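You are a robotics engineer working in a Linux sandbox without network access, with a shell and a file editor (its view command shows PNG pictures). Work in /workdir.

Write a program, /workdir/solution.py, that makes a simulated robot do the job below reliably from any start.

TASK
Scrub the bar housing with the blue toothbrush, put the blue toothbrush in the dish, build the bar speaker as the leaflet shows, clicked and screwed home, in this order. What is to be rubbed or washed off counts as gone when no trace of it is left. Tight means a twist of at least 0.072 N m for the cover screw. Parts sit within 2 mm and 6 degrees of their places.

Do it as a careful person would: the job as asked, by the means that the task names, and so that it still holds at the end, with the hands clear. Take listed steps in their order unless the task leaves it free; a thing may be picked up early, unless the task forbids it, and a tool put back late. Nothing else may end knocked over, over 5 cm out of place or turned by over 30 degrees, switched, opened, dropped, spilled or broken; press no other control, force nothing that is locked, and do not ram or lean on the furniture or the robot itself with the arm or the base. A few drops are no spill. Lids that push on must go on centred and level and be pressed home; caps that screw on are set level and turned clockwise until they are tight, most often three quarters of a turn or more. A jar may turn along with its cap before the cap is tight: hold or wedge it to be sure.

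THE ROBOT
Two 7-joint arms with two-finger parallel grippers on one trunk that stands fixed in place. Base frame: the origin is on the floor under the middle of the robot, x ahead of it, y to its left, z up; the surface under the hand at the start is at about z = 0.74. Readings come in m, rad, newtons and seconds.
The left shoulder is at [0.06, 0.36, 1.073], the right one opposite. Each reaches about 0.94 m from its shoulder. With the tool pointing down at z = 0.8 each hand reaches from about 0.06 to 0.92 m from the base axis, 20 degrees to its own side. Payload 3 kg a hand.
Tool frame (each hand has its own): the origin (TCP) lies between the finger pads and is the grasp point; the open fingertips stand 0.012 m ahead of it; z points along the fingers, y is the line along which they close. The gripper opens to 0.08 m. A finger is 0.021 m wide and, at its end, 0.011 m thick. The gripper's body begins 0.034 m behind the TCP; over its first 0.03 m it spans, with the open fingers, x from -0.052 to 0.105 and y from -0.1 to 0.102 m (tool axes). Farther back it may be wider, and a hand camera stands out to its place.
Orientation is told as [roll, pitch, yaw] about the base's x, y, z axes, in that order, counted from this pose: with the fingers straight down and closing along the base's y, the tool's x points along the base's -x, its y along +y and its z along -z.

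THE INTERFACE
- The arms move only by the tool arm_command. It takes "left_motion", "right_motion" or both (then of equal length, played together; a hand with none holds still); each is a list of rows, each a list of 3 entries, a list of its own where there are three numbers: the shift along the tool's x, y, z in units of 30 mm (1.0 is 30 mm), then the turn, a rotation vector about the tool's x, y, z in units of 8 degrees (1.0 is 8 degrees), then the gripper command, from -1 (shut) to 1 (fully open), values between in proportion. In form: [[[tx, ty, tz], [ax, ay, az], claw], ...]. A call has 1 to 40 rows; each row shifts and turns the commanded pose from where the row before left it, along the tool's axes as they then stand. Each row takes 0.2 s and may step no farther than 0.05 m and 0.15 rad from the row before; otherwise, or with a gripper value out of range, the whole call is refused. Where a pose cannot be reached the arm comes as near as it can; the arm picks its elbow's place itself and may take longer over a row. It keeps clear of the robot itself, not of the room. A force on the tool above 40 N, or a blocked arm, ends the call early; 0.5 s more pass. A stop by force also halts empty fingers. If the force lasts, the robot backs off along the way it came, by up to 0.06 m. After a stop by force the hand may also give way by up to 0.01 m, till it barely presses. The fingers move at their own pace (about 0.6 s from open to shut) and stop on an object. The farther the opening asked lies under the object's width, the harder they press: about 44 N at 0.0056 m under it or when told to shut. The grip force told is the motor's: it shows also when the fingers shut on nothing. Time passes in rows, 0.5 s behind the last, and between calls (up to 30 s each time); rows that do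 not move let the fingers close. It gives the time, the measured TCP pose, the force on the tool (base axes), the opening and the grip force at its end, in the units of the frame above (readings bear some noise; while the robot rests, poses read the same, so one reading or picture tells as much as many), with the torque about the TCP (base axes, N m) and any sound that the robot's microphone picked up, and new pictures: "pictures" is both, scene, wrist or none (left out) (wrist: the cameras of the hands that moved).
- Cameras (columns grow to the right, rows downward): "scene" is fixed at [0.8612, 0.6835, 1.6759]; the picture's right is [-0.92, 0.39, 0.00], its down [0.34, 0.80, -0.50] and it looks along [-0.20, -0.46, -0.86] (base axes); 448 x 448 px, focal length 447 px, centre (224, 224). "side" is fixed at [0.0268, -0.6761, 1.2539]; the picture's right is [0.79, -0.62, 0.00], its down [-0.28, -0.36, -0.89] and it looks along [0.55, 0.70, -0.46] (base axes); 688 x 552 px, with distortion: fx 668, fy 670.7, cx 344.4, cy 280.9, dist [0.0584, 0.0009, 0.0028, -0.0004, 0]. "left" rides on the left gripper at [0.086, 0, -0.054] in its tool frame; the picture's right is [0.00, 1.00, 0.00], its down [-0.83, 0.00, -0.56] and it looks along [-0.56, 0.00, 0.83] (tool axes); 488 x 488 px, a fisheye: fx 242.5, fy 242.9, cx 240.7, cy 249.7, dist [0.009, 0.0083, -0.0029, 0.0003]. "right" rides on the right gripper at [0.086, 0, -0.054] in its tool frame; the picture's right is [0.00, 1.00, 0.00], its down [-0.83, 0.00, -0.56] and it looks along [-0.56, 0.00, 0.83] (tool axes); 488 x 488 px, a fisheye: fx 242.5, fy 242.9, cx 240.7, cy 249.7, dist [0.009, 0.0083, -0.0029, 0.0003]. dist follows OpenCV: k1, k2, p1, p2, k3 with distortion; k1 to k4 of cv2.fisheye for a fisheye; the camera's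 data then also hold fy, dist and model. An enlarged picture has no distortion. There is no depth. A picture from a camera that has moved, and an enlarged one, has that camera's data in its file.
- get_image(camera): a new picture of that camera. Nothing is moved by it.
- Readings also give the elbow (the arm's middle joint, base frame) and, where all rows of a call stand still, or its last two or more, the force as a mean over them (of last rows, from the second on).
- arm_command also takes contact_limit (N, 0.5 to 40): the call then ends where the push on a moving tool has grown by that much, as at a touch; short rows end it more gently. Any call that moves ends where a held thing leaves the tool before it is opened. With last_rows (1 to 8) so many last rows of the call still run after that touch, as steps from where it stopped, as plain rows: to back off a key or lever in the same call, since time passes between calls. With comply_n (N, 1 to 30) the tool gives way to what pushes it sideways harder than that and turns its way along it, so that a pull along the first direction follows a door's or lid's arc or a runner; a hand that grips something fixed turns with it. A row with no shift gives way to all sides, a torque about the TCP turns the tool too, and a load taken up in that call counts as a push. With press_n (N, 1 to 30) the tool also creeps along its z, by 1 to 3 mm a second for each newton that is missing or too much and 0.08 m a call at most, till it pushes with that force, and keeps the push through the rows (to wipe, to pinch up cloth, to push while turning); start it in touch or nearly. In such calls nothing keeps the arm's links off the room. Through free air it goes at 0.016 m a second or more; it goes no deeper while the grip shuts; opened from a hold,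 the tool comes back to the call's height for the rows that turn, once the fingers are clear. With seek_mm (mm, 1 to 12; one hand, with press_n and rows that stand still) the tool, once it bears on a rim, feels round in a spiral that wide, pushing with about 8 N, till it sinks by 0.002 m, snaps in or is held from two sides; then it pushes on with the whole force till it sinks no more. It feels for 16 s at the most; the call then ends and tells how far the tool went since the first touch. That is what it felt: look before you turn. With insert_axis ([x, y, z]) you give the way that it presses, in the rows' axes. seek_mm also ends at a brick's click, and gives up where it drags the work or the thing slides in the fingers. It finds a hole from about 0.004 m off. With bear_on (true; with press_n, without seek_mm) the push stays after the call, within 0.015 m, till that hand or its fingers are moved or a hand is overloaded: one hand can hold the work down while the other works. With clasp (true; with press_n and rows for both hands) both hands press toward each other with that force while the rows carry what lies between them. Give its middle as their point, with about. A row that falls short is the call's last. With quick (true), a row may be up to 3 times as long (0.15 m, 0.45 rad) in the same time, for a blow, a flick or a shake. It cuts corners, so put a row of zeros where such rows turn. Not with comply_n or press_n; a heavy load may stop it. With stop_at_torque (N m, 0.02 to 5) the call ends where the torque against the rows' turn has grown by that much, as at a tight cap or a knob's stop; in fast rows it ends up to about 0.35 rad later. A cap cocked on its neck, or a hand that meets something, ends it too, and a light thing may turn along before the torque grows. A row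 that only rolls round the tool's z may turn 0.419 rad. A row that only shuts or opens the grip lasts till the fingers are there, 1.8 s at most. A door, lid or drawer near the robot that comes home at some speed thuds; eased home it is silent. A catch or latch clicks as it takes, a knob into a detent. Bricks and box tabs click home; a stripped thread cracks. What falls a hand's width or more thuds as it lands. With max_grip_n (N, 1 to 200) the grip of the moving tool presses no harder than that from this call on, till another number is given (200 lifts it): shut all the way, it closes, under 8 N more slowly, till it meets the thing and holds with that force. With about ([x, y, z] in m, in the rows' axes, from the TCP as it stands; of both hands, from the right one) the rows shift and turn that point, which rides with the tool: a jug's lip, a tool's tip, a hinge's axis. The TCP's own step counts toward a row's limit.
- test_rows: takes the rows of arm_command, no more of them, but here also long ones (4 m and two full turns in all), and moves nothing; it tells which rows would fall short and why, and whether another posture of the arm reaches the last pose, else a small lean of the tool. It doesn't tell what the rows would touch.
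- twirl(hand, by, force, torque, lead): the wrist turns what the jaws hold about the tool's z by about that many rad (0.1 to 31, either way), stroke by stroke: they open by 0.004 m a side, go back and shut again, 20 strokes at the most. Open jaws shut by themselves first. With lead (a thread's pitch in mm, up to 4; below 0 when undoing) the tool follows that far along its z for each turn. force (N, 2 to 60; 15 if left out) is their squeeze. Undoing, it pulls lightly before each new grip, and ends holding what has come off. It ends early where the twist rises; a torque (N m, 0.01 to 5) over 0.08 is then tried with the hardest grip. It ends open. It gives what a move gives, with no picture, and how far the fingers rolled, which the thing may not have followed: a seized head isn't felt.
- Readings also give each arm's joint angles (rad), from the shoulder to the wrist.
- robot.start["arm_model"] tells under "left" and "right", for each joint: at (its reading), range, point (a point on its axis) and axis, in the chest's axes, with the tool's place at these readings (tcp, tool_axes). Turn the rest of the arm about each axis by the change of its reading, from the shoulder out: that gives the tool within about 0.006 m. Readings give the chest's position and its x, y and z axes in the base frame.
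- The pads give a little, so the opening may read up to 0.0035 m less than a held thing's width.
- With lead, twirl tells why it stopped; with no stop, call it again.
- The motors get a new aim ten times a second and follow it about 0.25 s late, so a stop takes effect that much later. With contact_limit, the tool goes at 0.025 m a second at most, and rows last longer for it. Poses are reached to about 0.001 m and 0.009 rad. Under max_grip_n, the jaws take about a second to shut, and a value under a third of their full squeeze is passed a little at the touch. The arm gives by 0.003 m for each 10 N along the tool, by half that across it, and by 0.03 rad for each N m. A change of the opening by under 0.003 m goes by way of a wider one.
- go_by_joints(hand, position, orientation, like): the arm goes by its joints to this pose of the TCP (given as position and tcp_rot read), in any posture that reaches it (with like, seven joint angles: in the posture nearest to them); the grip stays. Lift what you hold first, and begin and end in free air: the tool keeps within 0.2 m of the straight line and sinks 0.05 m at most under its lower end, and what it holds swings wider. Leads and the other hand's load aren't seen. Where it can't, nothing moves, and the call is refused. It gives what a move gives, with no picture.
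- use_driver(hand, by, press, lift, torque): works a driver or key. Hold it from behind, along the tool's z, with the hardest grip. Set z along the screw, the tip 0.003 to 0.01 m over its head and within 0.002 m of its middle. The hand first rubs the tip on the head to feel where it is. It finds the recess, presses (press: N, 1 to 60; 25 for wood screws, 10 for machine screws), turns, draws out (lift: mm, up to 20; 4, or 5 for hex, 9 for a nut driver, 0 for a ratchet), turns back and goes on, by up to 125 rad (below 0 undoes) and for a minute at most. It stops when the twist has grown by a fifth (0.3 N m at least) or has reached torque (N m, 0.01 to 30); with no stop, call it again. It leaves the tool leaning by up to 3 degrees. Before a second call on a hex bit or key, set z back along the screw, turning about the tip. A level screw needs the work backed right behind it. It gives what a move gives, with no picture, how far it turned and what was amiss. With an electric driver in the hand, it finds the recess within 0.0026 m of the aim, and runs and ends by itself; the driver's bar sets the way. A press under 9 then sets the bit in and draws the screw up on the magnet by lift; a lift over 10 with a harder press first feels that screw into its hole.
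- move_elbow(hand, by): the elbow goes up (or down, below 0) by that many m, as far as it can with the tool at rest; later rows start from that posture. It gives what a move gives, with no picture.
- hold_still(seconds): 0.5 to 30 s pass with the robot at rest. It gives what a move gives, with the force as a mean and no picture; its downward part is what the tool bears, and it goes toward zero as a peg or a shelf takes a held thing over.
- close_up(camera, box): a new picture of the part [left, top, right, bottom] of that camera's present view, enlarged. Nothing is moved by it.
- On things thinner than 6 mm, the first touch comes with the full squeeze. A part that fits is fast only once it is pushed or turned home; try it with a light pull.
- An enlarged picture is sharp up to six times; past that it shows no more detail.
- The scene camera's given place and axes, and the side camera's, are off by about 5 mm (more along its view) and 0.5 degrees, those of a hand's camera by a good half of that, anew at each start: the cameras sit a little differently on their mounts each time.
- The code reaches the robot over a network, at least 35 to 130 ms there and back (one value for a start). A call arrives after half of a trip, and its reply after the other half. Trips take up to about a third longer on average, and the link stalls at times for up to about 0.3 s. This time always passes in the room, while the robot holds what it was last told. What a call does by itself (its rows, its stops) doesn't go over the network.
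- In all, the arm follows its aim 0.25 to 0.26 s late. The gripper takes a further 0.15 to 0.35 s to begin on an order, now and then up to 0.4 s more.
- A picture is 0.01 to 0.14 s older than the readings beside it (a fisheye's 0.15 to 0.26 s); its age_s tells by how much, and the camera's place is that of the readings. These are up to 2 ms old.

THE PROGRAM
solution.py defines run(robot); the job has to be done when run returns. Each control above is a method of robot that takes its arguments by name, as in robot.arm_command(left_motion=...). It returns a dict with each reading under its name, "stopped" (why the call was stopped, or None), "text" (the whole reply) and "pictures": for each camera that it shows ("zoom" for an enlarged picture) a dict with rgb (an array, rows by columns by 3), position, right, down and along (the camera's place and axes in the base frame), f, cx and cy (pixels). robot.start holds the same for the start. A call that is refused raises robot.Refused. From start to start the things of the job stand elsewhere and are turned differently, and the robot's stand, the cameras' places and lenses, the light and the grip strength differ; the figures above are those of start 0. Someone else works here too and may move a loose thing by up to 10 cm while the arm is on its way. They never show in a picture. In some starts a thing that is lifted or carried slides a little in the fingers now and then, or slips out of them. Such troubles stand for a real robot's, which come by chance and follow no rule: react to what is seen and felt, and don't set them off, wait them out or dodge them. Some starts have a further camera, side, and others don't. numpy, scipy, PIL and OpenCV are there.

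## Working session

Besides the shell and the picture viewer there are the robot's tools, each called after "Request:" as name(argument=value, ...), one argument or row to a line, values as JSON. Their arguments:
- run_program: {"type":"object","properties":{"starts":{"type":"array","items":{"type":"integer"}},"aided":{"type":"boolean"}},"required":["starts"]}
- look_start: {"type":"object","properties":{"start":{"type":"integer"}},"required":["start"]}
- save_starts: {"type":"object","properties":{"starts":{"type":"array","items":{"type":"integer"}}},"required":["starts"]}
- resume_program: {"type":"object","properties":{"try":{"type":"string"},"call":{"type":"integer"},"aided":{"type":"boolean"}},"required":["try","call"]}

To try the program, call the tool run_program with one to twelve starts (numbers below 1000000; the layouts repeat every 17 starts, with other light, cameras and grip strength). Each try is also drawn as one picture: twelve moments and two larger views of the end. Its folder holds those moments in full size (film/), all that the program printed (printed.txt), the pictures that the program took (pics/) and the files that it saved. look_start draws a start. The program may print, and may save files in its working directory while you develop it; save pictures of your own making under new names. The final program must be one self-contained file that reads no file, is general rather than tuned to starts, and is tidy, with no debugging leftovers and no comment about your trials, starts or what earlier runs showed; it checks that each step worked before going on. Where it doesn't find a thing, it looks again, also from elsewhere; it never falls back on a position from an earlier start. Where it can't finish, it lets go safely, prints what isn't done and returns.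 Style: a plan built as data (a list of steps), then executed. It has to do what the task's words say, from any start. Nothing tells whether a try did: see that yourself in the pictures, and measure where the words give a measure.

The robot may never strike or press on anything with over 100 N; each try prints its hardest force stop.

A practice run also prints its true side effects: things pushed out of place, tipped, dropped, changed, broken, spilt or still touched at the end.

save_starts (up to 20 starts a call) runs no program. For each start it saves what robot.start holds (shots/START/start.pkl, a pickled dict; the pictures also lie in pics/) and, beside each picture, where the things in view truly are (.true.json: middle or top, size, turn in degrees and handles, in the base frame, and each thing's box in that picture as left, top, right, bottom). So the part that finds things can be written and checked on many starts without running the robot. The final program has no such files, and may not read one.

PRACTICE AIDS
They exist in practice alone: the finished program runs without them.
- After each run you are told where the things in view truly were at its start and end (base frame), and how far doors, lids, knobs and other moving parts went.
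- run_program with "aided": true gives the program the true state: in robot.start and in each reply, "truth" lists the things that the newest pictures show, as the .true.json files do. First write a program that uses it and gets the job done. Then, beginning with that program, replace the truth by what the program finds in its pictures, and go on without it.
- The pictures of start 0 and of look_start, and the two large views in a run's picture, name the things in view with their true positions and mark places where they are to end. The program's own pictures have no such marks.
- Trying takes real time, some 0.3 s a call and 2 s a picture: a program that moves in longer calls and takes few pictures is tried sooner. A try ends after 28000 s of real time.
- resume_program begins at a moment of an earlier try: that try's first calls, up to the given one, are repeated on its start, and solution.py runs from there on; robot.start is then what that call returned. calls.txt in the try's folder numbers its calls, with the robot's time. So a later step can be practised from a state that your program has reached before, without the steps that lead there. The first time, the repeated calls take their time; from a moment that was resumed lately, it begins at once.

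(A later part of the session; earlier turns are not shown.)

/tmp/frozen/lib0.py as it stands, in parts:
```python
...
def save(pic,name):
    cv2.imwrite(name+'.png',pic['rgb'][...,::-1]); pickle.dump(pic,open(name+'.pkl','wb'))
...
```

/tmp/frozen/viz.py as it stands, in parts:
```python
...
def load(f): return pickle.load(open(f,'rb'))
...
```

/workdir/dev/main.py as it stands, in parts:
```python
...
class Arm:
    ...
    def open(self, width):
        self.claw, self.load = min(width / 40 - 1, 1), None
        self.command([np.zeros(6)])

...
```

View /tmp/a.png

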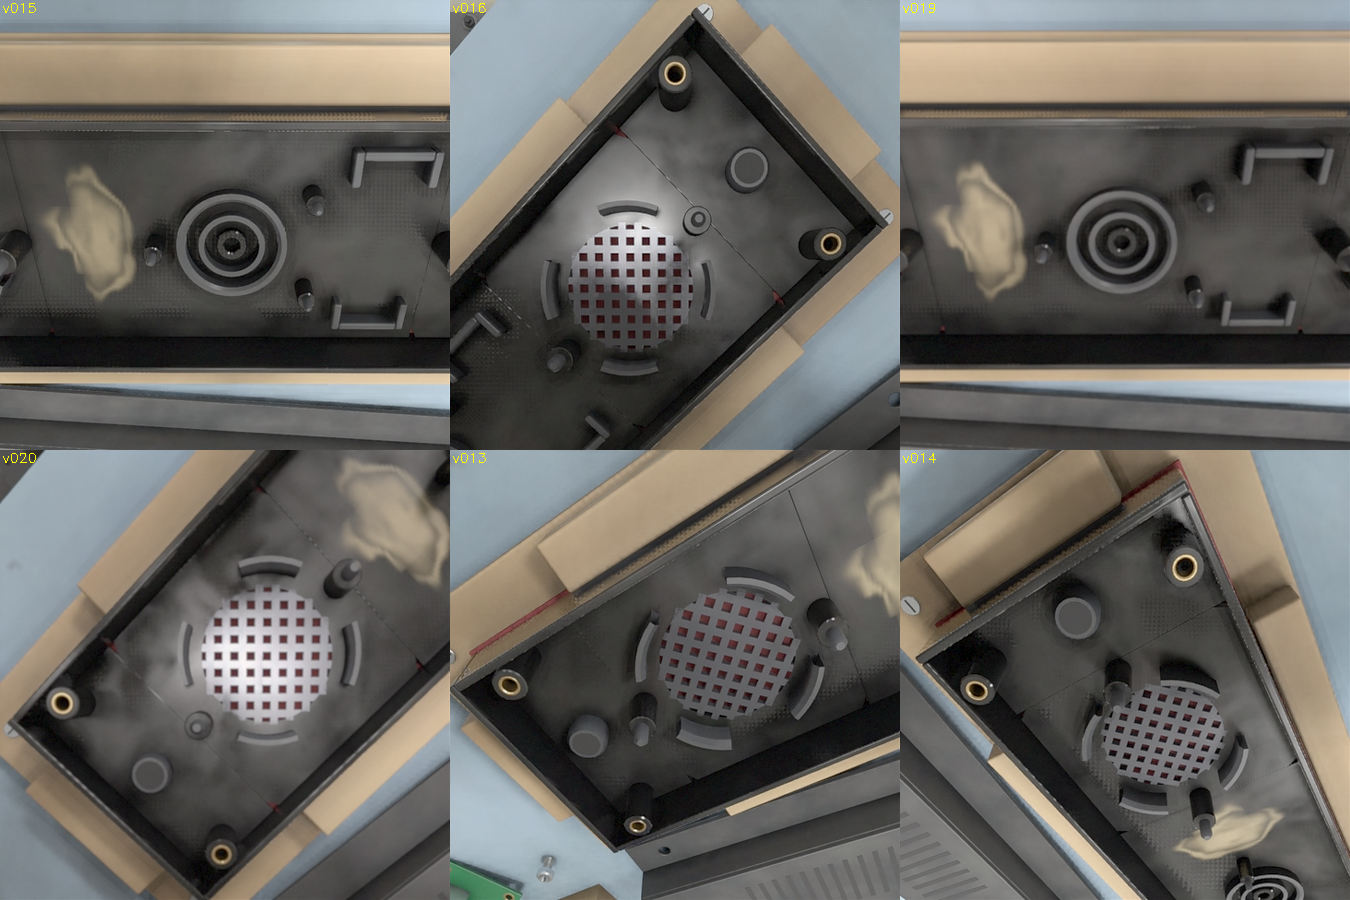

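```bash
cd /workdir; W=150 dev/lgm 047_start21 1 1 | grep -v "fit housing\| pic " | awk '$1>=141' | grep "fit\|conta=[23]\|SETB\|press" | head -60; W=150 dev/lgm 047_start17 1 1 | grep -v "fit housing\| pic " | awk '$1>=315' | grep "fit\|conta=[23]\|SETB\|press" | head -20
```

```text
 141 303 651 fit toothbrush [325.4 -31.9 100.1 32.4 -0.1 89.9] d [ 2.7 0.1 2.2 -0.1 -4.8 -0.1] e0.72 c0.65 o0.70 n455 v032
 143 306 656 . arm l 6 conta=3 [311.2 -31.3 98.5] [-0.3 33.4 0. ] F [ 0. -0.5 -0.7] o12.1 
 144 307 658 . arm l 7 conta=2 [312.4 -30.9 96.2] [-0.3 33.4 0. ] F [-0.9 -0.1 0.1] o12.1 TOUCH
 145 315 671 . arm l 36 press=2 [311.6 -31.7 94.1] [-0.3 33.3 0. ] F [-0.8 0.2 2.4] o12.4 
 150 320 679 fit toothbrush [323.4 -31.3 97.4 36.2 0.1 89.8] d [ 0.4 0. 0.3 -0. -1. -0. ] e0.69 c0.69 o1.00 n395 v033
 152 323 684 . arm l 5 conta=3 [312. -31.8 100.1] [-0.4 34.8 -0.4] F [ 0. -0.7 0.6] o12.4 
 153 325 686 . arm l 7 conta=2 [311.7 -31.7 96.2] [-0.4 34.8 -0.4] F [-0.8 -0.2 0.4] o12.4 TOUCH
 154 332 700 . arm l 36 press=2 [312.5 -31.4 92.9] [-0.5 34.7 -0.5] F [-0.2 -0.1 1.7] o12.4 
 159 337 710 fit toothbrush [342. -31.5 97.3 35.7 -0. 89.8] d [ 0.4 0. 0.3 -0.1 -1.1 -0.1] e0.65 c0.69 o1.00 n340 v034
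 161 341 715 . arm l 5 conta=3 [330.7 -31.8 97.7] [-0.1 35.5 -0.3] F [ 0. -0.6 -0.7] o12.4 
 162 342 717 . arm l 6 conta=2 [330.6 -32.2 94.1] [-0.1 35.5 -0.3] F [0. 0.2 0.2] o12.4 TOUCH
 163 350 731 . arm l 36 press=2 [330.1 -32.9 89.4] [-0.2 35.2 -0.4] F [-1.1 0.1 4.5] o12.4 
 168 355 741 fit toothbrush [341.4 -31.1 98.1 36.8 -0.1 90.8] d [ 0.1 0.4 0.1 0.1 -0.5 0.6] e0.62 c0.69 o1.00 n325 v035
 170 358 746 . arm l 5 conta=3 [331.5 -31.6 98.2] [-0.6 36.4 -0.6] F [ 0.4 -0.1 0.3] o12.4 
 171 360 748 . arm l 6 conta=2 [330.4 -32.1 91. ] [-0.5 36.3 -0.5] F [0.3 0.2 1.3] o12.4 TOUCH
 172 368 762 . arm l 36 press=2 [328.8 -32.7 89. ] [-0.5 36.1 -0.5] F [-1.3 0. 3.5] o12.4 
 177 372 772 fit toothbrush [359.7 -32.3 98.4 36.8 0.1 90. ] d [ 0.2 0.1 0.1 0. -0.5 0.1] e0.57 c0.63 o1.00 n315 v036
 179 376 777 . arm l 5 conta=3 [351.5 -30.6 99.6] [-0.3 37.1 -0.9] F [ 0.8 -0.4 -0.7] o12.4 
 180 378 781 . arm l 7 conta=2 [351.4 -31.8 90.3] [-0.3 37. -0.9] F [-0.5 0.2 0.4] o12.4 TOUCH
 181 386 794 . arm l 36 press=2 [351.5 -32.2 85.1] [-0.3 36.8 -0.8] F [-0.6 1.3 3.4] o12.4 
 186 390 803 fit toothbrush [363.6 -32. 101. 29. 0.3 89.1] d [ 3.1 -0.4 2.7 -0.1 -8.3 -0.9] e0.77 c0.71 o0.70 n310 v037
 188 394 808 . arm l 6 conta=3 [350.6 -31.9 97.7] [-0.8 45. -0.2] F [0.3 0.5 0.3] o12.4 TOUCH
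 188 394 808 SETBACK the bristles do not find the floor
 192 399 816 fit toothbrush [322.6 -31.8 97.6 37.4 -0.2 90.1] d [-0. -0. -0. 0. 0.1 0. ] e0.72 c0.65 o1.00 n320 v038
 194 402 820 . arm l 5 conta=3 [313.1 -33.5 97.9] [-0.2 45.2 0.3] F [-1.5 -0.6 1.2] o12.4 TOUCH
 194 402 820 SETBACK the bristles do not find the floor
 198 406 828 fit toothbrush [322.5 -32.5 99.1 37.2 0.2 90. ] d [-0. -0. -0. -0. 0. -0.] e0.71 c0.62 o1.00 n320 v039
 200 410 832 . arm l 5 conta=3 [312.1 -33.7 97.5] [-0.7 45. -0.2] F [-0.5 0. 0.1] o12.4 TOUCH
 200 410 832 SETBACK the bristles do not find the floor
 204 414 840 fit toothbrush [322.3 -30.9 98.2 36.8 0. 90. ] d [ 0. 0. 0. 0. -0. 0.] e0.70 c0.66 o1.00 n325 v040
 206 417 845 . arm l 5 conta=3 [312.8 -31.7 97.1] [-0.5 44.6 0. ] F [-0.3 -0.1 -0.2] o12.4 TOUCH
 206 417 845 SETBACK the bristles do not find the floor
 210 422 852 fit toothbrush [322. -31.8 97.1 37.2 0.2 90. ] d [ 0. 0. 0. -0. -0. -0.] e0.72 c0.68 o1.00 n320 v041
 212 425 856 . arm l 5 conta=3 [312.5 -32.7 98. ] [-0.8 45.1 -0.2] F [-1.2 0.4 0.4] o12.4 
 213 426 858 . arm l 7 conta=2 [312.2 -32.3 97.6] [-0.7 45. -0.2] F [ 0.1 -0.5 0.4] o12.4 TOUCH
 214 434 870 . arm l 36 press=2 [311.5 -31.9 95.3] [-0.7 44.9 -0.2] F [-0.7 0.5 3.2] o12.4 
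 219 438 880 fit toothbrush [323. -31.5 97.8 36.7 0.2 90.5] d [ 0.2 -0. 0.1 0. -0.5 -0. ] e0.68 c0.71 o1.00 n320 v042
 221 442 884 . arm l 5 conta=3 [310.7 -31.6 98. ] [-0.7 45.1 0.3] F [ 0.3 -0.3 0.3] o12.4 
 222 443 886 . arm l 7 conta=2 [310.7 -32. 95.3] [-0.7 45.1 0.3] F [ 0.3 -0.6 -1. ] o12.4 TOUCH
 223 451 899 . arm l 36 press=2 [311. -32.2 91.3] [-0.4 45.4 0.1] F [-0.8 -0.4 1.3] o12.4 
 228 456 908 fit toothbrush [341.3 -32.1 97.9 36.2 0. 89.7] d [ 0.3 -0.2 0.2 -0.1 -0.9 -0.3] e0.61 c0.71 o1.00 n325 v043
 230 459 913 . arm l 5 conta=3 [332. -30.9 97.3] [-0.9 46.5 0.3] F [ 0.2 -0.2 -0.3] o12.4 
 231 460 915 . arm l 7 conta=2 [331.4 -31.2 93. ] [-0.9 46.4 0.3] F [ 0.1 0.2 -0.3] o12.4 TOUCH
 232 468 927 . arm l 36 press=2 [330.9 -31.1 87.9] [-0.9 46.4 0.3] F [-0.2 0.9 -0.1] o12.4 
 237 473 935 fit toothbrush [341.2 -32.1 99.2 36.7 0.2 89.3] d [ 0.1 -0.3 0.1 -0.2 -0.3 -0.5] e0.59 c0.57 o1.00 n330 v044
 239 476 938 . arm l 5 conta=3 [330.2 -32.6 98.3] [ 0.4 46.5 1.3] F [ 0.2 -0.7 0.2] o12.4 
 240 478 941 . arm l 7 conta=2 [330.7 -32.1 87.8] [ 0.4 46.4 1.3] F [ 0. -1. 1.6] o12.4 TOUCH
 241 486 951 . arm l 36 press=2 [330.3 -32.1 84.8] [ 0. 46.4 1. ] F [-1.6 -0.3 2.6] o12.4 
 246 491 959 fit toothbrush [360.1 -32. 99.1 36.4 -0.1 89.7] d [ 0.2 -0.1 0.2 -0. -0.6 -0.1] e0.58 c0.62 o1.00 n350 v045
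 248 494 965 . arm l 5 conta=3 [349.6 -30.2 96.3] [-0.1 47.2 0.9] F [-0.3 1.2 0.2] o12.4 
 249 496 968 . arm l 6 conta=2 [350.2 -30.5 85.6] [-0.1 47.1 1. ] F [-0.8 -0.2 -0.1] o12.4 TOUCH
 250 504 979 . arm l 36 press=2 [349.7 -30.6 80.4] [ 0.2 47.3 1.3] F [-0.6 -0.6 0.8] o12.4 
 255 509 987 fit toothbrush [363.7 -30.7 101. 26.9 0. 91. ] d [ 4. 0.6 3.1 0.3 -10.2 1.2] e0.73 c0.69 o0.70 n315 v046
 257 513 991 . arm l 5 conta=3 [349.4 -32.9 96.4] [-0.7 57.5 -0.3] F [ 0.4 -0.2 0.2] o12.4 TOUCH
 257 513 991 SETBACK the bristles do not find the floor
 315 653 1187 fit toothbrush [422.7 18.9 97.4 36.6 0.5 89.3] d [ 0.2 -0.5 0.1 -0.4 -0.5 -0.7] e0.55 c0.54 o1.00 n375 v055
 317 656 1191 . arm l 5 conta=3 [414.1 20.6 98.9] [-1. 54.3 -0.2] F [-0.8 -0.5 0.2] o12.2 
 318 658 1195 . arm l 7 conta=2 [413.4 20.6 87.1] [-1. 54.2 -0.2] F [ 0.4 -0.1 -0.6] o12.2 TOUCH
 319 666 1207 . arm l 36 press=2 [413.9 21.5 81.3] [-1.2 54.5 -0.4] F [-0.5 -0.7 -0.9] o12.2 
 324 671 1215 fit toothbrush [422.7 19.3 98.2 36.8 0.4 89.4] d [ 0.1 -0.1 0.1 -0.3 -0.4 -0.3] e0.47 c0.53 o1.00 n375 v056
 326 674 1219 . arm l 5 conta=3 [414.1 19.5 98. ] [-0.4 54.8 0.3] F [ 0. 0.3 -0.3] o12.2 
 327 676 1221 . arm l 6 conta=2 [416. 19.1 86.9] [-0.4 54.7 0.3] F [0.4 0. 0.2] o12.2 
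 327 676 1221 SETBACK the bristles do not find the floor
 331 680 1227 fit toothbrush [422.5 19.6 97.9 36.6 -0. 89.4] d [ 0.1 0. 0.1 -0. -0.3 -0. ] e0.48 c0.49 o1.00 n375 v057
 333 684 1232 . arm l 5 conta=3 [415.4 19.7 99.2] [-0.6 55.2 0.1] F [ 0.4 0.5 -0.7] o12.2 
 334 686 1235 . arm l 7 conta=2 [415.5 20.2 87.1] [-0.6 55.2 0.1] F [-0.3 0. -0.4] o12.2 
 334 686 1235 SETBACK the bristles do not find the floor
 338 690 1242 fit toothbrush [422.4 18.6 97.5 36.8 0.1 89.5] d [ 0.1 0.1 0.1 0. -0.3 0.1] e0.47 c0.50 o1.00 n375 v058
 340 693 1246 . arm l 5 conta=3 [415.1 20.1 98. ] [-0.6 55.2 0.1] F [ 0.1 0.7 -0.7] o12.2 
 341 695 1248 . arm l 6 conta=2 [415.1 19.1 86.3] [-0.6 55.2 0.1] F [ 0.7 -0.1 -0.4] o12.2 
 341 695 1248 SETBACK the bristles do not find the floor
 345 699 1255 fit toothbrush [423.3 18.9 98.6 36.5 0.1 89.5] d [ 0.1 -0. 0.1 0. -0.3 -0. ] e0.46 c0.53 o1.00 n375 v059
 347 702 1259 . arm l 5 conta=3 [414.9 19.6 98.1] [ 0. 55.9 0.6] F [-0.5 -0.5 0.2] o12.2 
 348 704 1262 . arm l 6 conta=2 [416.1 19.5 87.1] [ 0. 55.8 0.6] F [-0.5 0. -0.4] o12.2 
 348 704 1262 SETBACK the bristles do not find the floor
```

```bash
cd /workdir; W=190 dev/lg 047_start18 3 15 | grep -v "fit housing" | head -150
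```

```text
 275  563 1054 STEP 3 fit the battery
 278  568 1061   search battery | [ 434.5 -240.    -0.    -0.    -0.   111.5] e0.55 c0.96 q0.54 v051
 278  568 1066   grasp battery right [16.  0. 23.  0. -0.  0.] open 32 cost 10.2
 282  580 1076   fit battery [ 434.3 -239.9   -0.    -0.     0.   111.9] d [-0.2  0.1  0.  -0.  -0.   0.4] e0.53 c0.88 o1.00 n1290  v051 v052
 290  594 1093   fit battery [ 415.5  127.4   35.1   -0.1    0.3 -179.7] d [-0.3  0.1 -0.  -0.1 -0.2  0.4] e0.79 c0.82 o1.00 n465  v053
 304  611 1117   fit battery [ 414.7  125.5   12.5   -0.1   -0.2 -179.5] d [-0.1  0.2  0.   0.2  0.2  0.3] e0.80 c0.94 o1.00 n1135  v054 v055
 304  611 1117   sits True [-0.1  0.2  0.   0.2  0.2  0.3] clicked False
 304  611 1117   truth bar battery [ 0. 56. 22.] yaw 180 tilt 0
 304  611 1117 STEP 4 fit the gasket
 308  622 1132   search gasket | [379.9 464.3   9.4   0.1   0.    0. ] e0.67 c0.66 q0.42 v056
 308  622 1132   grasp gasket left [ -0.    0.   12.8  -0.   -0.  -45. ] open 68 cost 0.1
 312  630 1144   fit gasket [380.  464.3  10.   -0.2  -0.4   0. ] d [ 0.1 -0.1  0.6 -0.3 -0.4 -0. ] e0.64 c0.74 o0.93 n4255  v056 v057
 321  644 1167   fit gasket [414.7 186.7  44.9  -0.9  -0.  -45.1] d [-0.1 -1.7  0.3 -0.2  0.7 -0. ] e0.62 c0.89 o1.00 n1515  v058
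 329  655 1183   fit gasket [414.6 187.5  45.1   0.2   0.3 -45.1] d [-0.  -0.1  0.1  0.5  0.1 -0. ] e0.62 c0.90 o1.00 n1515  v059
 341  670 1206   fit gasket [416.7 188.2  12.6   0.3   0.1 -45. ] d [ 0.4  0.6  0.2  0.3 -0.1 -0. ] e0.68 c0.63 o1.00 n3465  v060 v061
 341  670 1206   sits True [ 0.4  0.6  0.2  0.3 -0.1 -0. ] clicked False
 341  670 1206   truth driver gasket [  1. 118.  15.] yaw -48 tilt 0
 341  670 1206 STEP 5 fit the gasket
 344  677 1214   search gasket | [380.8 373.8   9.3   0.2   0.    0. ] e0.67 c0.98 q0.61 v062
 344  677 1214   grasp gasket left [ -0.    0.   12.8  -0.   -0.  -45. ] open 68 cost 0.1
 348  684 1223   fit gasket [380.8 373.8   9.9  -0.2  -0.4   0. ] d [ 0.  -0.1  0.6 -0.3 -0.4 -0. ] e0.64 c0.89 o0.93 n4243  v062 v063
 356  698 1242   fit gasket [416.1 -48.   45.5  -0.2   1.9 -45.5] d [-0.2 -1.2  0.2  1.2  1.5 -0. ] e0.66 c0.98 o1.00 n1540  v064
 368  713 1265   fit gasket [415.2 -47.1  12.4   0.6   0.2 -45.2] d [ 0.2  0.8 -0.2  0.6 -0.2 -0. ] e0.68 c0.69 o1.00 n2805  v065 v066
 368  713 1265   sits True [ 0.2  0.8 -0.2  0.6 -0.2 -0. ] clicked False
 368  713 1265   truth driver gasket [  1. 119.  15.] yaw -48 tilt 0 driver gasket [   0. -117.   15.] yaw -41 tilt 0
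 368  713 1265 STEP 6 fit the main board
 372  726 1280   search main board | [ 356.2 -261.2    7.1   11.9    0.2  -80. ] e0.78 c0.90 q0.62 v067
 372  726 1280   grasp main board right [-9.1 14.7 22.2 -0.  10.  90. ] open 26 cost 3.5
 376  734 1288   fit main board [ 356.2 -261.3    7.5   12.1    0.3  -80.1] d [ 0.  -0.1  0.4  0.2 -0.2 -0.1] e0.77 c0.92 o0.88 n3830  v067 v068
 384  748 1307   fit main board [416.1  70.2  37.    0.2  -0.9  -0.3] d [ 0.2  0.4  0.1  0.4 -0.6 -0.3] e0.70 c0.88 o1.00 n1415  v069
 397  766 1336   fit main board [415.3  70.8  26.2   0.1   0.2   0.3] d [-0.2 -0.   0.6  0.1  0.2  0.4] e0.72 c0.85 o1.00 n3510  v070 v071
 397  766 1336   sits True [-0.2 -0.   0.6  0.1  0.2  0.4] clicked False
 397  766 1336   truth main board [ 0.  0. 33.] yaw 0 tilt 0
 397  766 1336 STEP 7 fit the driver
 401  779 1351   search driver | [549.6 426.1   0.   -0.   -0.    7.4] e0.78 c0.90 q0.73 v072
 401  779 1351   grasp driver left [ -0.    0.   26.8  -0.    0.  -30. ] open 46 cost 0.2
 405  787 1361   fit driver [549.7 426.1   0.1  -0.    0.    7.3] d [ 0.   0.   0.1 -0.   0.  -0. ] e0.74 c0.86 o1.00 n4610  v072 v073
 413  801 1382   fit driver [415.8 188.8  41.8  -0.1  -0.1  -0.2] d [ 0.1 -0.2  0.1 -0.4 -0.  -0.3] e0.79 c0.86 o1.00 n1901  v074
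 427  820 1413   fit driver [415.8 187.5  18.1  -0.1  -0.3  -0.2] d [-0.1 -0.9  0.5 -0.1 -0.2 -0. ] e0.73 c0.91 o1.00 n4164  v075 v076
 427  820 1413   sits True [-0.1 -0.9  0.5 -0.1 -0.2 -0. ] clicked False
 427  820 1413   truth bar driver [  1. 117.  31.] yaw 180 tilt 0
 427  820 1413 STEP 8 fit the driver
 430  827 1425   search driver | [761.9 361.2  -0.   -0.   -0.   95.7] e0.83 c0.92 q0.78 v077
 430  827 1426   grasp driver left [   0.     0.    26.8    0.    -0.  -150. ] open 46 cost 0.3
 434  838 1438   fit driver [761.9 361.    0.2  -0.   -0.   95.8] d [-0.  -0.2  0.2  0.  -0.   0. ] e0.74 c0.87 o1.00 n4925  v077 v078
 443  854 1458   fit driver [414.  -47.6  43.5   0.1   0.6  -0.4] d [-0.4 -0.2  0.1 -0.1  0.4 -0.3] e0.79 c0.84 o1.00 n2109  v079
 457  872 1490   fit driver [414.2 -46.5  18.3  -0.    0.2   0.1] d [-0.3  0.7  0.5 -0.   0.2  0.3] e0.78 c0.83 o1.00 n4206  v080 v081
 457  872 1490   sits True [-0.3  0.7  0.5 -0.   0.2  0.3] clicked False
 457  872 1490   truth bar driver [  1. 117.  31.] yaw 180 tilt 0 bar driver [  -1. -118.   31.] yaw 0 tilt 0
 457  872 1490 STEP 9 fit the blue plug
 461  884 1511   search blue plug | [ 463.9 -306.    -0.     0.2    0.1   -1.1] e0.88 c0.86 q0.80 | [ 489.5 -301.     6.1 -177.    89.     4.1] e0.39 c0.06 q0.07 v082
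 461  884 1511   grasp blue plug right [-0.   0.  21.4  0.  -0.   0. ] open 32 cost 0.5
 465  899 1528   fit blue plug [ 464.4 -306.     0.6    0.1   -1.2   -1.2] d [ 0.5 -0.   0.6 -0.1 -1.3 -0. ] e0.79 c0.92 o1.00 n2038  v082 v083
 473  916 1548   fit blue plug [ 425.6   63.6   40.9   -0.3    1.5 -179.7] d [ 0.2  0.2  0.1  0.  -1.7  0.1] e0.78 c0.75 o1.00 n712  v084
 473  916 1549   fit main board [414.5  70.9  26.2   0.1   0.2   0.4] d [-0.1  0.1  0.   0.  -0.   0.1] e0.73 c0.89 o1.00 n1804  v084
 487  933 1578   fit main board [414.7  71.   26.2   0.1   0.2   0.2] d [ 0.3  0.1 -0.  -0.  -0.  -0.2] e0.73 c0.86 o1.00 n4215  v085 v086
 487  933 1578   fit blue plug [ 425.6   63.4   29.    -0.3   -0.2 -179.6] d [-0.2  0.4 -0.2  0.2  0.   0.2] e0.82 c0.91 o1.00 n1422  v085 v086
 487  933 1578   sits True [-0.2  0.4 -0.2  0.2  0.   0.2] clicked True
 487  933 1578 STEP 10 fit the clamp
 491  946 1590   search clamp | [481.4 538.4  -0.   -0.    0.  146.4] e0.93 c0.99 q0.92 v087
 491  946 1590   grasp clamp left [  0.    0.   26.8   0.   -0.  -90. ] open 26 cost 1.6
 495  952 1598   fit clamp [481.3 538.8   0.   -0.   -0.  146.1] d [-0.1  0.3  0.   0.   0.  -0.3] e0.73 c0.98 o1.00 n1481  v087 v088
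 504  968 1614   fit clamp [414.8 189.   45.2  -0.2   0.1   0.2] d [ 0.   0.   0.  -0.4  0.   0.2] e0.70 c0.95 o1.00 n586  v089
 518  992 1648   fit clamp [416.4 187.9  31.3   0.1  -0.1  -0.3] d [ 0.1 -0.2  0.6  0.1 -0.1  0. ] e0.80 c0.98 o1.00 n1380  v090 v091
 518  992 1648   sits True [ 0.1 -0.2  0.6  0.1 -0.1  0. ] clicked True
 518  992 1648   truth driver clamp [  0. 118.  42.] yaw 180 tilt 0
 518  992 1648 STEP 11 fit the clamp
 521  998 1655   search clamp | [655.  458.5  -0.   -0.   -0.   10.3] e0.93 c0.99 q0.93 v092
 521  998 1656   grasp clamp left [  0.    0.   26.8   0.   -0.  -90. ] open 26 cost 1.1
 525 1008 1664   fit clamp [655.1 458.2   0.   -0.   -0.   10.2] d [ 0.1 -0.3  0.1 -0.  -0.  -0.1] e0.85 c0.99 o1.00 n1490  v092 v093
 533 1022 1678   fit clamp [416.1 -48.4  45.6  -0.    0.   -0.5] d [ 0.  -0.2  0.1 -0.4  0.1  0.1] e0.69 c0.60 o1.00 n565  v094
 543 1040 1706 SETBACK the left arm did not get through: out of reach
 547 1053 1719   search clamp | [414.7 -47.8  30.8  -0.1  -0.   -0.4] e0.79 c0.99 q0.43 v096
 547 1053 1719   grasp clamp right [-0.  -0.  26.8  0.  -0.  90. ] open 26 cost 1.5
 551 1060 1727   fit clamp [414.7 -47.7  31.6  -0.   -0.3  -0.4] d [-0.   0.1  0.8  0.  -0.2 -0. ] e0.76 c0.98 o0.93 n1741  v096 v097
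 560 1072 1741   fit clamp [415.6 -48.6  44.2   0.3  -0.3  -0.3] d [ 0.1 -0.3 -0.   0.3  0.2  0.1] e0.66 c0.89 o1.00 n545  v098
 572 1094 1771   fit clamp [413.7 -48.7  31.5   0.2  -0.5  -0.4] d [ 0.2 -0.1  0.6  0.2 -0.4 -0.1] e0.79 c0.98 o1.00 n1705  v099 v100
 572 1094 1771   sits True [ 0.2 -0.1  0.6  0.2 -0.4 -0.1] clicked True
 572 1094 1771   truth driver clamp [   0. -118.   42.] yaw 0 tilt 0 driver clamp [  1. 118.  42.] yaw 180 tilt 0
 572 1094 1771 STEP 12 fit the bass tube
 576 1107 1788   search bass tube | [558.4 347.    0.   -0.   -0.    0. ] e0.89 c0.56 q0.53 v101
 576 1107 1789   grasp bass tube left [ -0.   0.  31.  -0.  -0. -45.] open 33 cost 0.2
 580 1120 1800   fit bass tube [558.4 346.9   0.2   0.   -0.   -0. ] d [ 0.1 -0.1  0.2  0.  -0.   0. ] e0.79 c0.81 o1.00 n2056  v101 v102
 588 1133 1819   fit bass tube [415.3 250.5  41.3   0.1  -0.3 -45.7] d [ 0.1  0.1  0.1  0.2 -0.2 -0.1] e0.71 c0.90 o1.00 n883  v103
 602 1152 1847   fit bass tube [415.8 249.1  13.2   0.3  -0.2 -45.3] d [-0.  -0.5  0.8  0.2 -0.3  0. ] e0.71 c0.80 o1.00 n1626  v104 v105
 602 1152 1847   sits True [-0.  -0.5  0.8  0.2 -0.3  0. ] clicked False
 602 1152 1847   truth bass tube [  1. 180.  28.] yaw -81 tilt 0
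 602 1152 1848 STEP 13 fit the bass tube
 605 1158 1861   search bass tube | [694.4 556.3   0.   -0.   -0.    0. ] e0.89 c0.83 q0.78 v106
 605 1158 1862   grasp bass tube left [ -0.   0.  31.  -0.   0. -30.] open 33 cost 0.1
 609 1170 1873   fit bass tube [694.4 556.3   0.   -0.    0.   -0. ] d [-0.  0. -0.  0.  0. -0.] e0.28 c0.33 o1.00 n2007 BAD v106 v107
 609 1170 1873 SETBACK the bass tube is no longer where it was seen
 612 1177 1880   search bass tube v108
 615 1181 1892   search bass tube | [791.6 557.6  -0.    0.   -0.   -0. ] e0.74 c0.90 q0.69 v109
 618 1192 1907   search bass tube | [791.4 557.2   0.    0.   -0.   -0. ] e0.88 c0.48 q0.47 v110
 618 1192 1908   grasp bass tube left [-0.  0. 31.  0. -0.  0.] open 33 cost 0.3
 622 1206 1919   fit bass tube [791.3 557.2  -0.1   0.    0.    0. ] d [-0.1 -0.  -0.1  0.   0.   0. ] e0.80 c0.80 o1.00 n2033  v110 v111
 628 1220 1933 SETBACK the left arm did not get through: out of reach
 638 1238 1961   search bass tube | [792.  556.2   0.   -0.    0.   -0. ] e0.86 c0.52 q0.49 v112
 638 1238 1961   grasp bass tube left [ -0.   0.  31.   0.  -0. -60.] open 33 cost 0.3
 642 1252 1973   fit bass tube [791.9 556.1   0.    0.    0.    0. ] d [-0.1 -0.1 -0.   0.   0.  -0. ] e0.77 c0.80 o1.00 n2034  v112 v113
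 647 1266 1990 SETBACK the left arm did not get through: out of reach
 656 1285 2016   search bass tube | [791.3 556.5   0.    0.   -0.    0. ] e0.88 c0.49 q0.48 v114
 656 1285 2017   grasp bass tube left [-0. -0. 31.  0. -0. 30.] open 33 cost 0.6
 660 1300 2029   fit bass tube [791.4 556.4   0.2  -0.   -0.    0. ] d [ 0.1 -0.   0.2 -0.  -0.  -0. ] e0.80 c0.79 o1.00 n2050  v114 v115
 665 1313 2040 SETBACK the left arm did not get through: out of reach
 674 1332 2065   search bass tube | [792.  555.2   0.   -0.   -0.    0. ] e0.85 c0.52 q0.48 v116
 674 1332 2066   grasp bass tube left [  0.   0.  31.   0.  -0. -90.] open 33 cost 0.6
 678 1346 2077   fit bass tube [792.1 555.1   0.1   0.    0.    0. ] d [ 0.  -0.1  0.1  0.   0.   0. ] e0.81 c0.81 o1.00 n2059  v116 v117
 684 1361 2090 SETBACK the left arm did not get through: out of reach
 693 1381 2118   search bass tube | [792.6 554.1   0.    0.   -0.    0. ] e0.88 c0.49 q0.48 v118
 693 1381 2119   grasp bass tube left [-0. -0. 31.  0. -0. 60.] open 33 cost 0.9
 697 1395 2130   fit bass tube [792.7 554.1   0.1  -0.   -0.    0. ] d [ 0.1 -0.   0.1 -0.  -0.  -0. ] e0.78 c0.79 o1.00 n2028  v118 v119
 704 1410 2145 SETBACK the left arm did not get through: out of reach
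 711 1423 2158   truth bass tube [  1. 180.  28.] yaw -81 tilt 0
 711 1423 2158 STEP 14 measure the housing
 723 1451 2192 STEP 15 fit the cover
 726 1460 2200   search cover | [570.8 107.6   0.    0.   -0.    1.8] e0.65 c0.75 q0.53 v124
 726 1460 2201   grasp cover left [  0.    0.   24.3   0.   -0.  -90. ] open 66 cost 0.1
 730 1469 2210   fit cover [570.5 107.4   0.3  -0.    0.    1.8] d [-0.4 -0.2  0.3 -0.   0.  -0. ] e0.63 c0.80 o1.00 n7522  v124 v125
 739 1483 2229   fit cover [415.4  68.9  59.7  -0.1   0.1   0. ] d [ 0.1 -0.1  0.1  0.   0.   0. ] e0.72 c0.81 o1.00 n2195  v126
 754 1506 2269 SETBACK the left arm did not get through: out of reach
 757 1513 2276   search cover v129
 760 1518 2284   search cover | [312.1 105.6   9.4  -0.1   0.  -35.8] e0.09 c0.67 q0.04 v130
 760 1518 2287   search cover | [415.8  69.3  29.9   0.1  -0.1  -0.1] e0.63 c0.89 q0.46 v130
 760 1518 2287   search cover v130
 763 1529 2297   search cover v131
 779 1558 2329 SETBACK the left arm did not get through: out of reach
 810 1634 2407   search cover | [299.4  13.5   9.6   0.    0.2  -0.1] e0.20 c0.29 q0.06 v146
 842 1703 2491   search cover | [331.1 115.8   0.   -0.    0.  -25.9] e0.08 c0.39 q0.03 | [ 301.8 -146.7   -0.     0.    -0.    16.3] e0.07 c0.39 q0.03 | [ 302.6 -448.8   -0.    -0.    -0.  
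 842 1703 2491 SETBACK the cover is not to be seen
 859 1748 2525 SETBACK the left arm did not get through: out of reach
 890 1803 2590   search cover | [299.6  90.2   0.    0.   -0.    5.8] e0.09 c0.32 q0.03 v171
 922 1872 2674   search cover | [285.4 110.7  10.2  -0.1  -0.1 -15.5] e0.07 c0.43 q0.03 | [ 378.5 -202.3    0.     0.    -0.    65.3] e0.06 c0.18 q0.02 v181
 922 1872 2674 SETBACK the cover is not to be seen
 955 1955 2752   search cover | [303.7 -67.3   8.5  -0.1  -0.   13. ] e0.10 c0.36 q0.03 | [315.3 257.7  -0.    0.   -0.  -11.4] e0.09 c0.17 q0.02 v191
 987 2029 2835   search cover | [287.5 148.4  -0.   -0.   -0.  -15.5] e0.07 c0.44 q0.03 | [ 293.5 -155.3    8.    -0.3    0.    13.6] e0.08 c0.39 q0.03 | [ 301.3 -445.9    0.    -0.    -0.  
 987 2029 2835 SETBACK the cover is not to be seen
 987 2029 2835   truth bar cover [ 0.  0. 45.] yaw 0 tilt 0
```

```bash
cd /workdir; grep -B3 "out of reach" runs/047_start18/log.txt | grep -v "SETBACK\|^--" | tr -s ' ' | cut -c1-330 | head -50; head -c 600 runs/047_start18/calls.txt; ls runs/047_start18 | head -50 | tr '\n' ' '
```

```text
 539 1030 1690 . arm l 1 [413.7 -48.9 90.7] [ -0.1 1.1 -90.4] F [-0.5 0.8 1.2] o18.0 
 540 1034 1696 . arm l 3 [415.8 -62.4 119.6] [ 0.1 -10.6 -90.2] F [0.1 0.6 0.5] o18.0 
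 542 1035 1698 pic v095 left
 543 1040 1706 . arm l 7 [415.6 -83.5 109.1] [ -0.2 7.1 -90.2] F [0.6 0.1 0.5] o18.0 left hand out of reach, approached as far as the arm can: row 4 (row 4: joint 1 at its end (1 is at the shoulder); short by 0.008 m and 0.105 rad)
 624 1210 1922 . arm l 7 conta=4 [791.3 556.4 31.3] [-0.1 0. 0. ] F [-0.3 0.4 -1. ] o33.4 
 625 1211 1923 . arm l 1 [791.1 557.1 31.1] [-0.1 0. 0.1] F [-0.2 0.6 -0.2] o21.7 
 627 1219 1931 . arm l 25 [ 412.7 -109.4 102.4] [ -0.1 -0.2 -90.2] F [-0.9 -0.5 -0.3] o21.7 
 628 1220 1933 . arm l 6 conta=6 [ 414.1 -110.7 88.7] [ -0.1 -0.2 -90.1] F [-0.2 -1.1 -0.1] o21.7 left hand out of reach, approached as far as the arm can: row 4 (row 4: joint 1, 2 at its end (1 is at the shoulder); short by 0.006 m and 0.0 rad)
 643 1255 1975 . arm l 1 [792.7 556.2 61.8] [ 0.1 0. -60.2] F [-0.1 0.7 0. ] o32.7 
 644 1257 1977 . arm l 7 conta=4 [791.4 555.6 31. ] [ 0.1 0. -60.2] F [-0.3 0.3 -0.2] o32.7 
 645 1258 1979 . arm l 1 [791.3 555.4 31.5] [ 0.1 0. -60.2] F [ 0.3 -0.4 0.5] o21.7 
 647 1266 1990 . arm l 25 [ 416.7 -109.2 101.1] [ 0.1 0.1 -90.1] F [0.1 0.8 0.2] o21.7 left hand out of reach, approached as far as the arm can: row 24 (row 24: joint 1 at its end (1 is at the shoulder); short by 0.006 m and 0.0 rad)
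 661 1302 2030 . arm l 1 [791.5 556.4 62. ] [ 0.1 0. 30.1] F [ 0.1 0.4 -0.2] o32.9 
 662 1304 2031 . arm l 7 conta=4 [792. 556.5 31.4] [ 0. 0.1 30.1] F [ 0.6 -0.4 -0.5] o32.9 
 663 1306 2033 . arm l 1 [792. 556.6 31.5] [ 0. 0. 30.1] F [-0.7 -0.2 -0.2] o21.4 
 665 1313 2040 . arm l 25 [ 415.6 -108.8 102.2] [ 0.2 -0.1 -89.3] F [ 0.3 -0.6 0. ] o21.4 left hand out of reach, approached as far as the arm can: row 24 (row 24: joint 1 at its end (1 is at the shoulder); short by 0.005 m and 0.017 rad)
 680 1351 2079 . arm l 7 conta=4 [791.7 555.2 30.9] [ -0.3 0.1 -90.1] F [ 0.5 -0.1 0. ] o32.6 
 681 1352 2080 . arm l 1 [791.7 555. 30.5] [ -0.3 0.1 -90.1] F [ 0.2 -0.7 0.4] o21.7 
 683 1360 2089 . arm l 25 [ 413. -110.2 99.6] [ -0.4 -0.1 -90.4] F [0.8 0. 0.1] o21.7 
 684 1361 2090 . arm l 6 conta=6 [ 413. -110.2 99.6] [ -0.3 -0.1 -90.3] F [ 0.3 0. -0.1] o21.7 left hand out of reach, approached as far as the arm can: row 1 (row 1: joint 1, 2 at its end (1 is at the shoulder); short by 0.005 m and 0.0 rad)
 700 1401 2134 . arm l 1 [792.8 554.8 31. ] [ 0.3 0.1 59.9] F [-0.4 0.3 -0.5] o32.6 
 701 1402 2135 . arm l 1 [791.9 554.2 30.8] [ 0.3 0.1 59.9] F [ 0.3 -0.6 0.1] o22.0 
 703 1410 2144 . arm l 25 [ 409.1 -110.1 99.8] [ 0.2 -0.3 -90.5] F [ 0.5 0.5 -0.2] o22.1 
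 704 1410 2145 . arm l 6 conta=6 [ 409.1 -110. 99.9] [ 0.2 -0.3 -90.5] F [ 0.2 0.1 -0.1] o22.1 left hand out of reach, approached as far as the arm can: row 1 (row 1: joint 1, 2 at its end (1 is at the shoulder); short by 0.005 m and 0.0 rad)
 750 1500 2262 pic v127 left
 751 1502 2264 . arm l 7 [414.3 162.5 100.7] [ 0. 23.8 -90. ] F [-0.3 -0.2 -0.9] o59.5 
 753 1504 2266 pic v128 left
 754 1506 2269 . arm l 11 [415.6 -16.3 99.6] [ -0.1 23.8 -89.9] F [0.4 0.7 0.2] o59.5 left hand out of reach, approached as far as the arm can: row 7 (row 7: joint 1 at its end (1 is at the shoulder); short by 0.031 m and 0.0 rad)
 775 1550 2319 pic v135 left
 776 1554 2324 . arm l 8 [462.9 83.2 283.6] [ 0.1 24.3 -89.9] F [-0.5 -0.4 -0.1] o59.5 
 778 1555 2326 pic v136 left
 779 1558 2329 . arm l 9 [692. 84.3 284.8] [ 0. 24.3 -103.4] F [-0.6 0.2 -0.4] o59.5 left hand out of reach, approached as far as the arm can: row 8 (row 8: joint 1 at its end (1 is at the shoulder); short by 0.028 m and 0.035 rad)
 855 1740 2517 pic v160 left
 856 1744 2520 . arm l 8 [511.7 109.5 287.4] [ -0.1 23.7 -29.9] F [-0.5 -1. -0.2] o59.5 
 858 1745 2523 pic v161 left
 859 1748 2525 . arm l 11 [696. 90.5 285.9] [ 0.9 21.4 -95.6] F [-0.3 0. 0. ] o59.5 left hand out of reach, approached as far as the arm can: row 9 (row 9: joint 1 at its end (1 is at the shoulder); short by 0.004 m and 0.017 rad)
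1 1.8 s hold_still
2 1.9 s close_up
3 3.5 s hold_still
4 3.5 s close_up
5 9.6 s arm_command
6 12.6 s arm_command
7 14.2 s hold_still
8 14.3 s close_up
9 17.3 s arm_command
10 18.8 s hold_still
11 18.9 s close_up
12 21.5 s arm_command
13 23.1 s hold_still
14 23.2 s close_up
15 26.0 s arm_command
16 27.6 s hold_still
17 27.7 s close_up
18 31.4 s arm_command
19 33.0 s hold_still
20 33.1 s close_up
21 35.8 s arm_command
22 37.4 s hold_still
23 37.5 s close_up
24 42.1 s arm_command
25 45.8 s arm_command
26 47.4 s hold_still
27 47.5 s close_up
28 50.1 s arm_command
29 51.8 s hold_still
30 51.8 s clocalls.txt film film.png log.txt pics printed.txt s00.pkl s01.pkl s02.pkl s03.pkl s04.pkl s05.pkl s06.pkl s07.pkl s08.pkl s09.pkl s10.pkl s11.pkl s12.pkl s13.pkl s14.pkl s15.pkl s16.pkl s17.pkl s18.pkl s19.pkl s20.pkl s21.pkl s22.pkl solution.py v 
```

```bash
cd /workdir; python3 - <<'P'
import pickle,numpy as np
st=pickle.load(open('shots/0/start.pkl','rb'))
for n in ('left','right'):
    m=st['arm_model'][n]; print(n,{k:(np.round(v,3).tolist()) for k,v in m.items()})
print(st['text'][:100])
P
ls runs/047_start18/pics | head; ls runs/047_start18/film
```

```text
000_left.json
000_left.png
000_right.json
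000_right.png
000_scene.json
000_scene.png
000_side.json
000_side.png
002_zoom.json
002_zoom.png
00_0s.png
01_46s.png
02_120s.png
03_215s.png
04_317s.png
05_494s.png
06_688s.png
07_1051s.png
08_1229s.png
09_1445s.png
10_1793s.png
11_2074s.png
  File "<stdin>", line 4, in <module>
    return _wrapfunc(a, 'round', decimals=decimals, out=out)
    return _wrapit(obj, method, *args, **kwds)
    result = getattr(arr, method)(*args, **kwds)
numpy._core._exceptions._UFuncOutputCastingError: Cannot cast ufunc 'multiply' output from dtype('float64') to dtype('bool') with casting rule 'same_kind'
```

```bash
cd /workdir; python3 - <<'P'
import pickle,numpy as np
st=pickle.load(open('shots/0/start.pkl','rb'))
for n in ('left','right'):
    m=st['arm_model'][n]; print(n)
    for k,v in m.items(): print('  ',k,v)
P
python3 - <<'P'
from PIL import Image
import glob
fs=['runs/047_start18/film/%s.png'%n for n in ('05_494s','06_688s','07_1051s','08_1229s','09_1445s','10_1793s')]
ims=[Image.open('/workdir/'+f).convert('RGB') for f in fs]; print(ims[0].size)
w=520; ims=[i.resize((w,int(i.size[1]*w/i.size[0]))) for i in ims]; h=ims[0].size[1]
S=Image.new('RGB',(3*w,2*h))
for k,i in enumerate(ims): S.paste(i,(k%3*w,k//3*h))
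S.save('/tmp/a.png')
P
```

```text
left
   at [0.26267, -0.16616, 0.08622, 2.25235, 0.01623, 1.05558, 0.33842]
   range [[-2.86234, 2.86234], [-1.72788, 1.72788], [-2.86234, 2.86234], [0.10472, 3.03687], [-2.86234, 2.86234], [-0.57596, 3.12414], [-3.64774, 2.07694]]
   point [[0.06, 0.36, 0.0], [0.06, 0.36, 0.0], [0.0095, 0.3736, 0.3116], [0.086, 0.3457, 0.3252], [0.4388, 0.2195, 0.2076], [0.4388, 0.2195, 0.2076], [0.5217, 0.1902, 0.1005]]
   axis [[0.0, 0.0, -1.0], [0.2597, 0.9657, 0.0], [0.1597, -0.043, -0.9862], [0.3408, 0.94, 0.0142], [-0.8201, 0.2899, 0.4933], [0.3333, 0.9428, 0.0002], [0.0005, -0.0004, 1.0]]
   slides [False, False, False, False, False, False, False]
   tcp [0.5217, 0.1903, 0.0005]
   tool_axes [[-1.0, 0.0014, 0.0005], [0.0014, 1.0, 0.0004], [-0.0005, 0.0004, -1.0]]
right
   at [0.22462, -0.10804, 0.09617, 2.20278, 0.01204, 1.04632, 0.31433]
   range [[-2.86234, 2.86234], [-1.72788, 1.72788], [-2.86234, 2.86234], [0.10472, 3.03687], [-2.86234, 2.86234], [-0.57596, 3.12414], [-3.64774, 2.07694]]
   point [[0.06, -0.36, 0.0], [0.06, -0.36, 0.0], [0.0268, -0.3676, 0.3142], [0.1046, -0.3417, 0.323], [0.4597, -0.2253, 0.2021], [0.4597, -0.2253, 0.2021], [0.5434, -0.1981, 0.0951]]
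   axis [[0.0, 0.0, 1.0], [-0.2227, 0.9749, 0.0], [-0.1051, -0.024, 0.9942], [-0.3147, 0.9491, -0.0103], [0.8232, 0.2675, -0.5007], [-0.309, 0.9511, 0.0], [0.0001, 0.0001, -1.0]]
   slides [False, False, False, False, False, False, False]
   tcp [0.5434, -0.1981, -0.0049]
   tool_axes [[-1.0, 0.0002, -0.0001], [0.0002, 1.0, 0.0001], [0.0001, 0.0001, -1.0]]
(640, 400)
```

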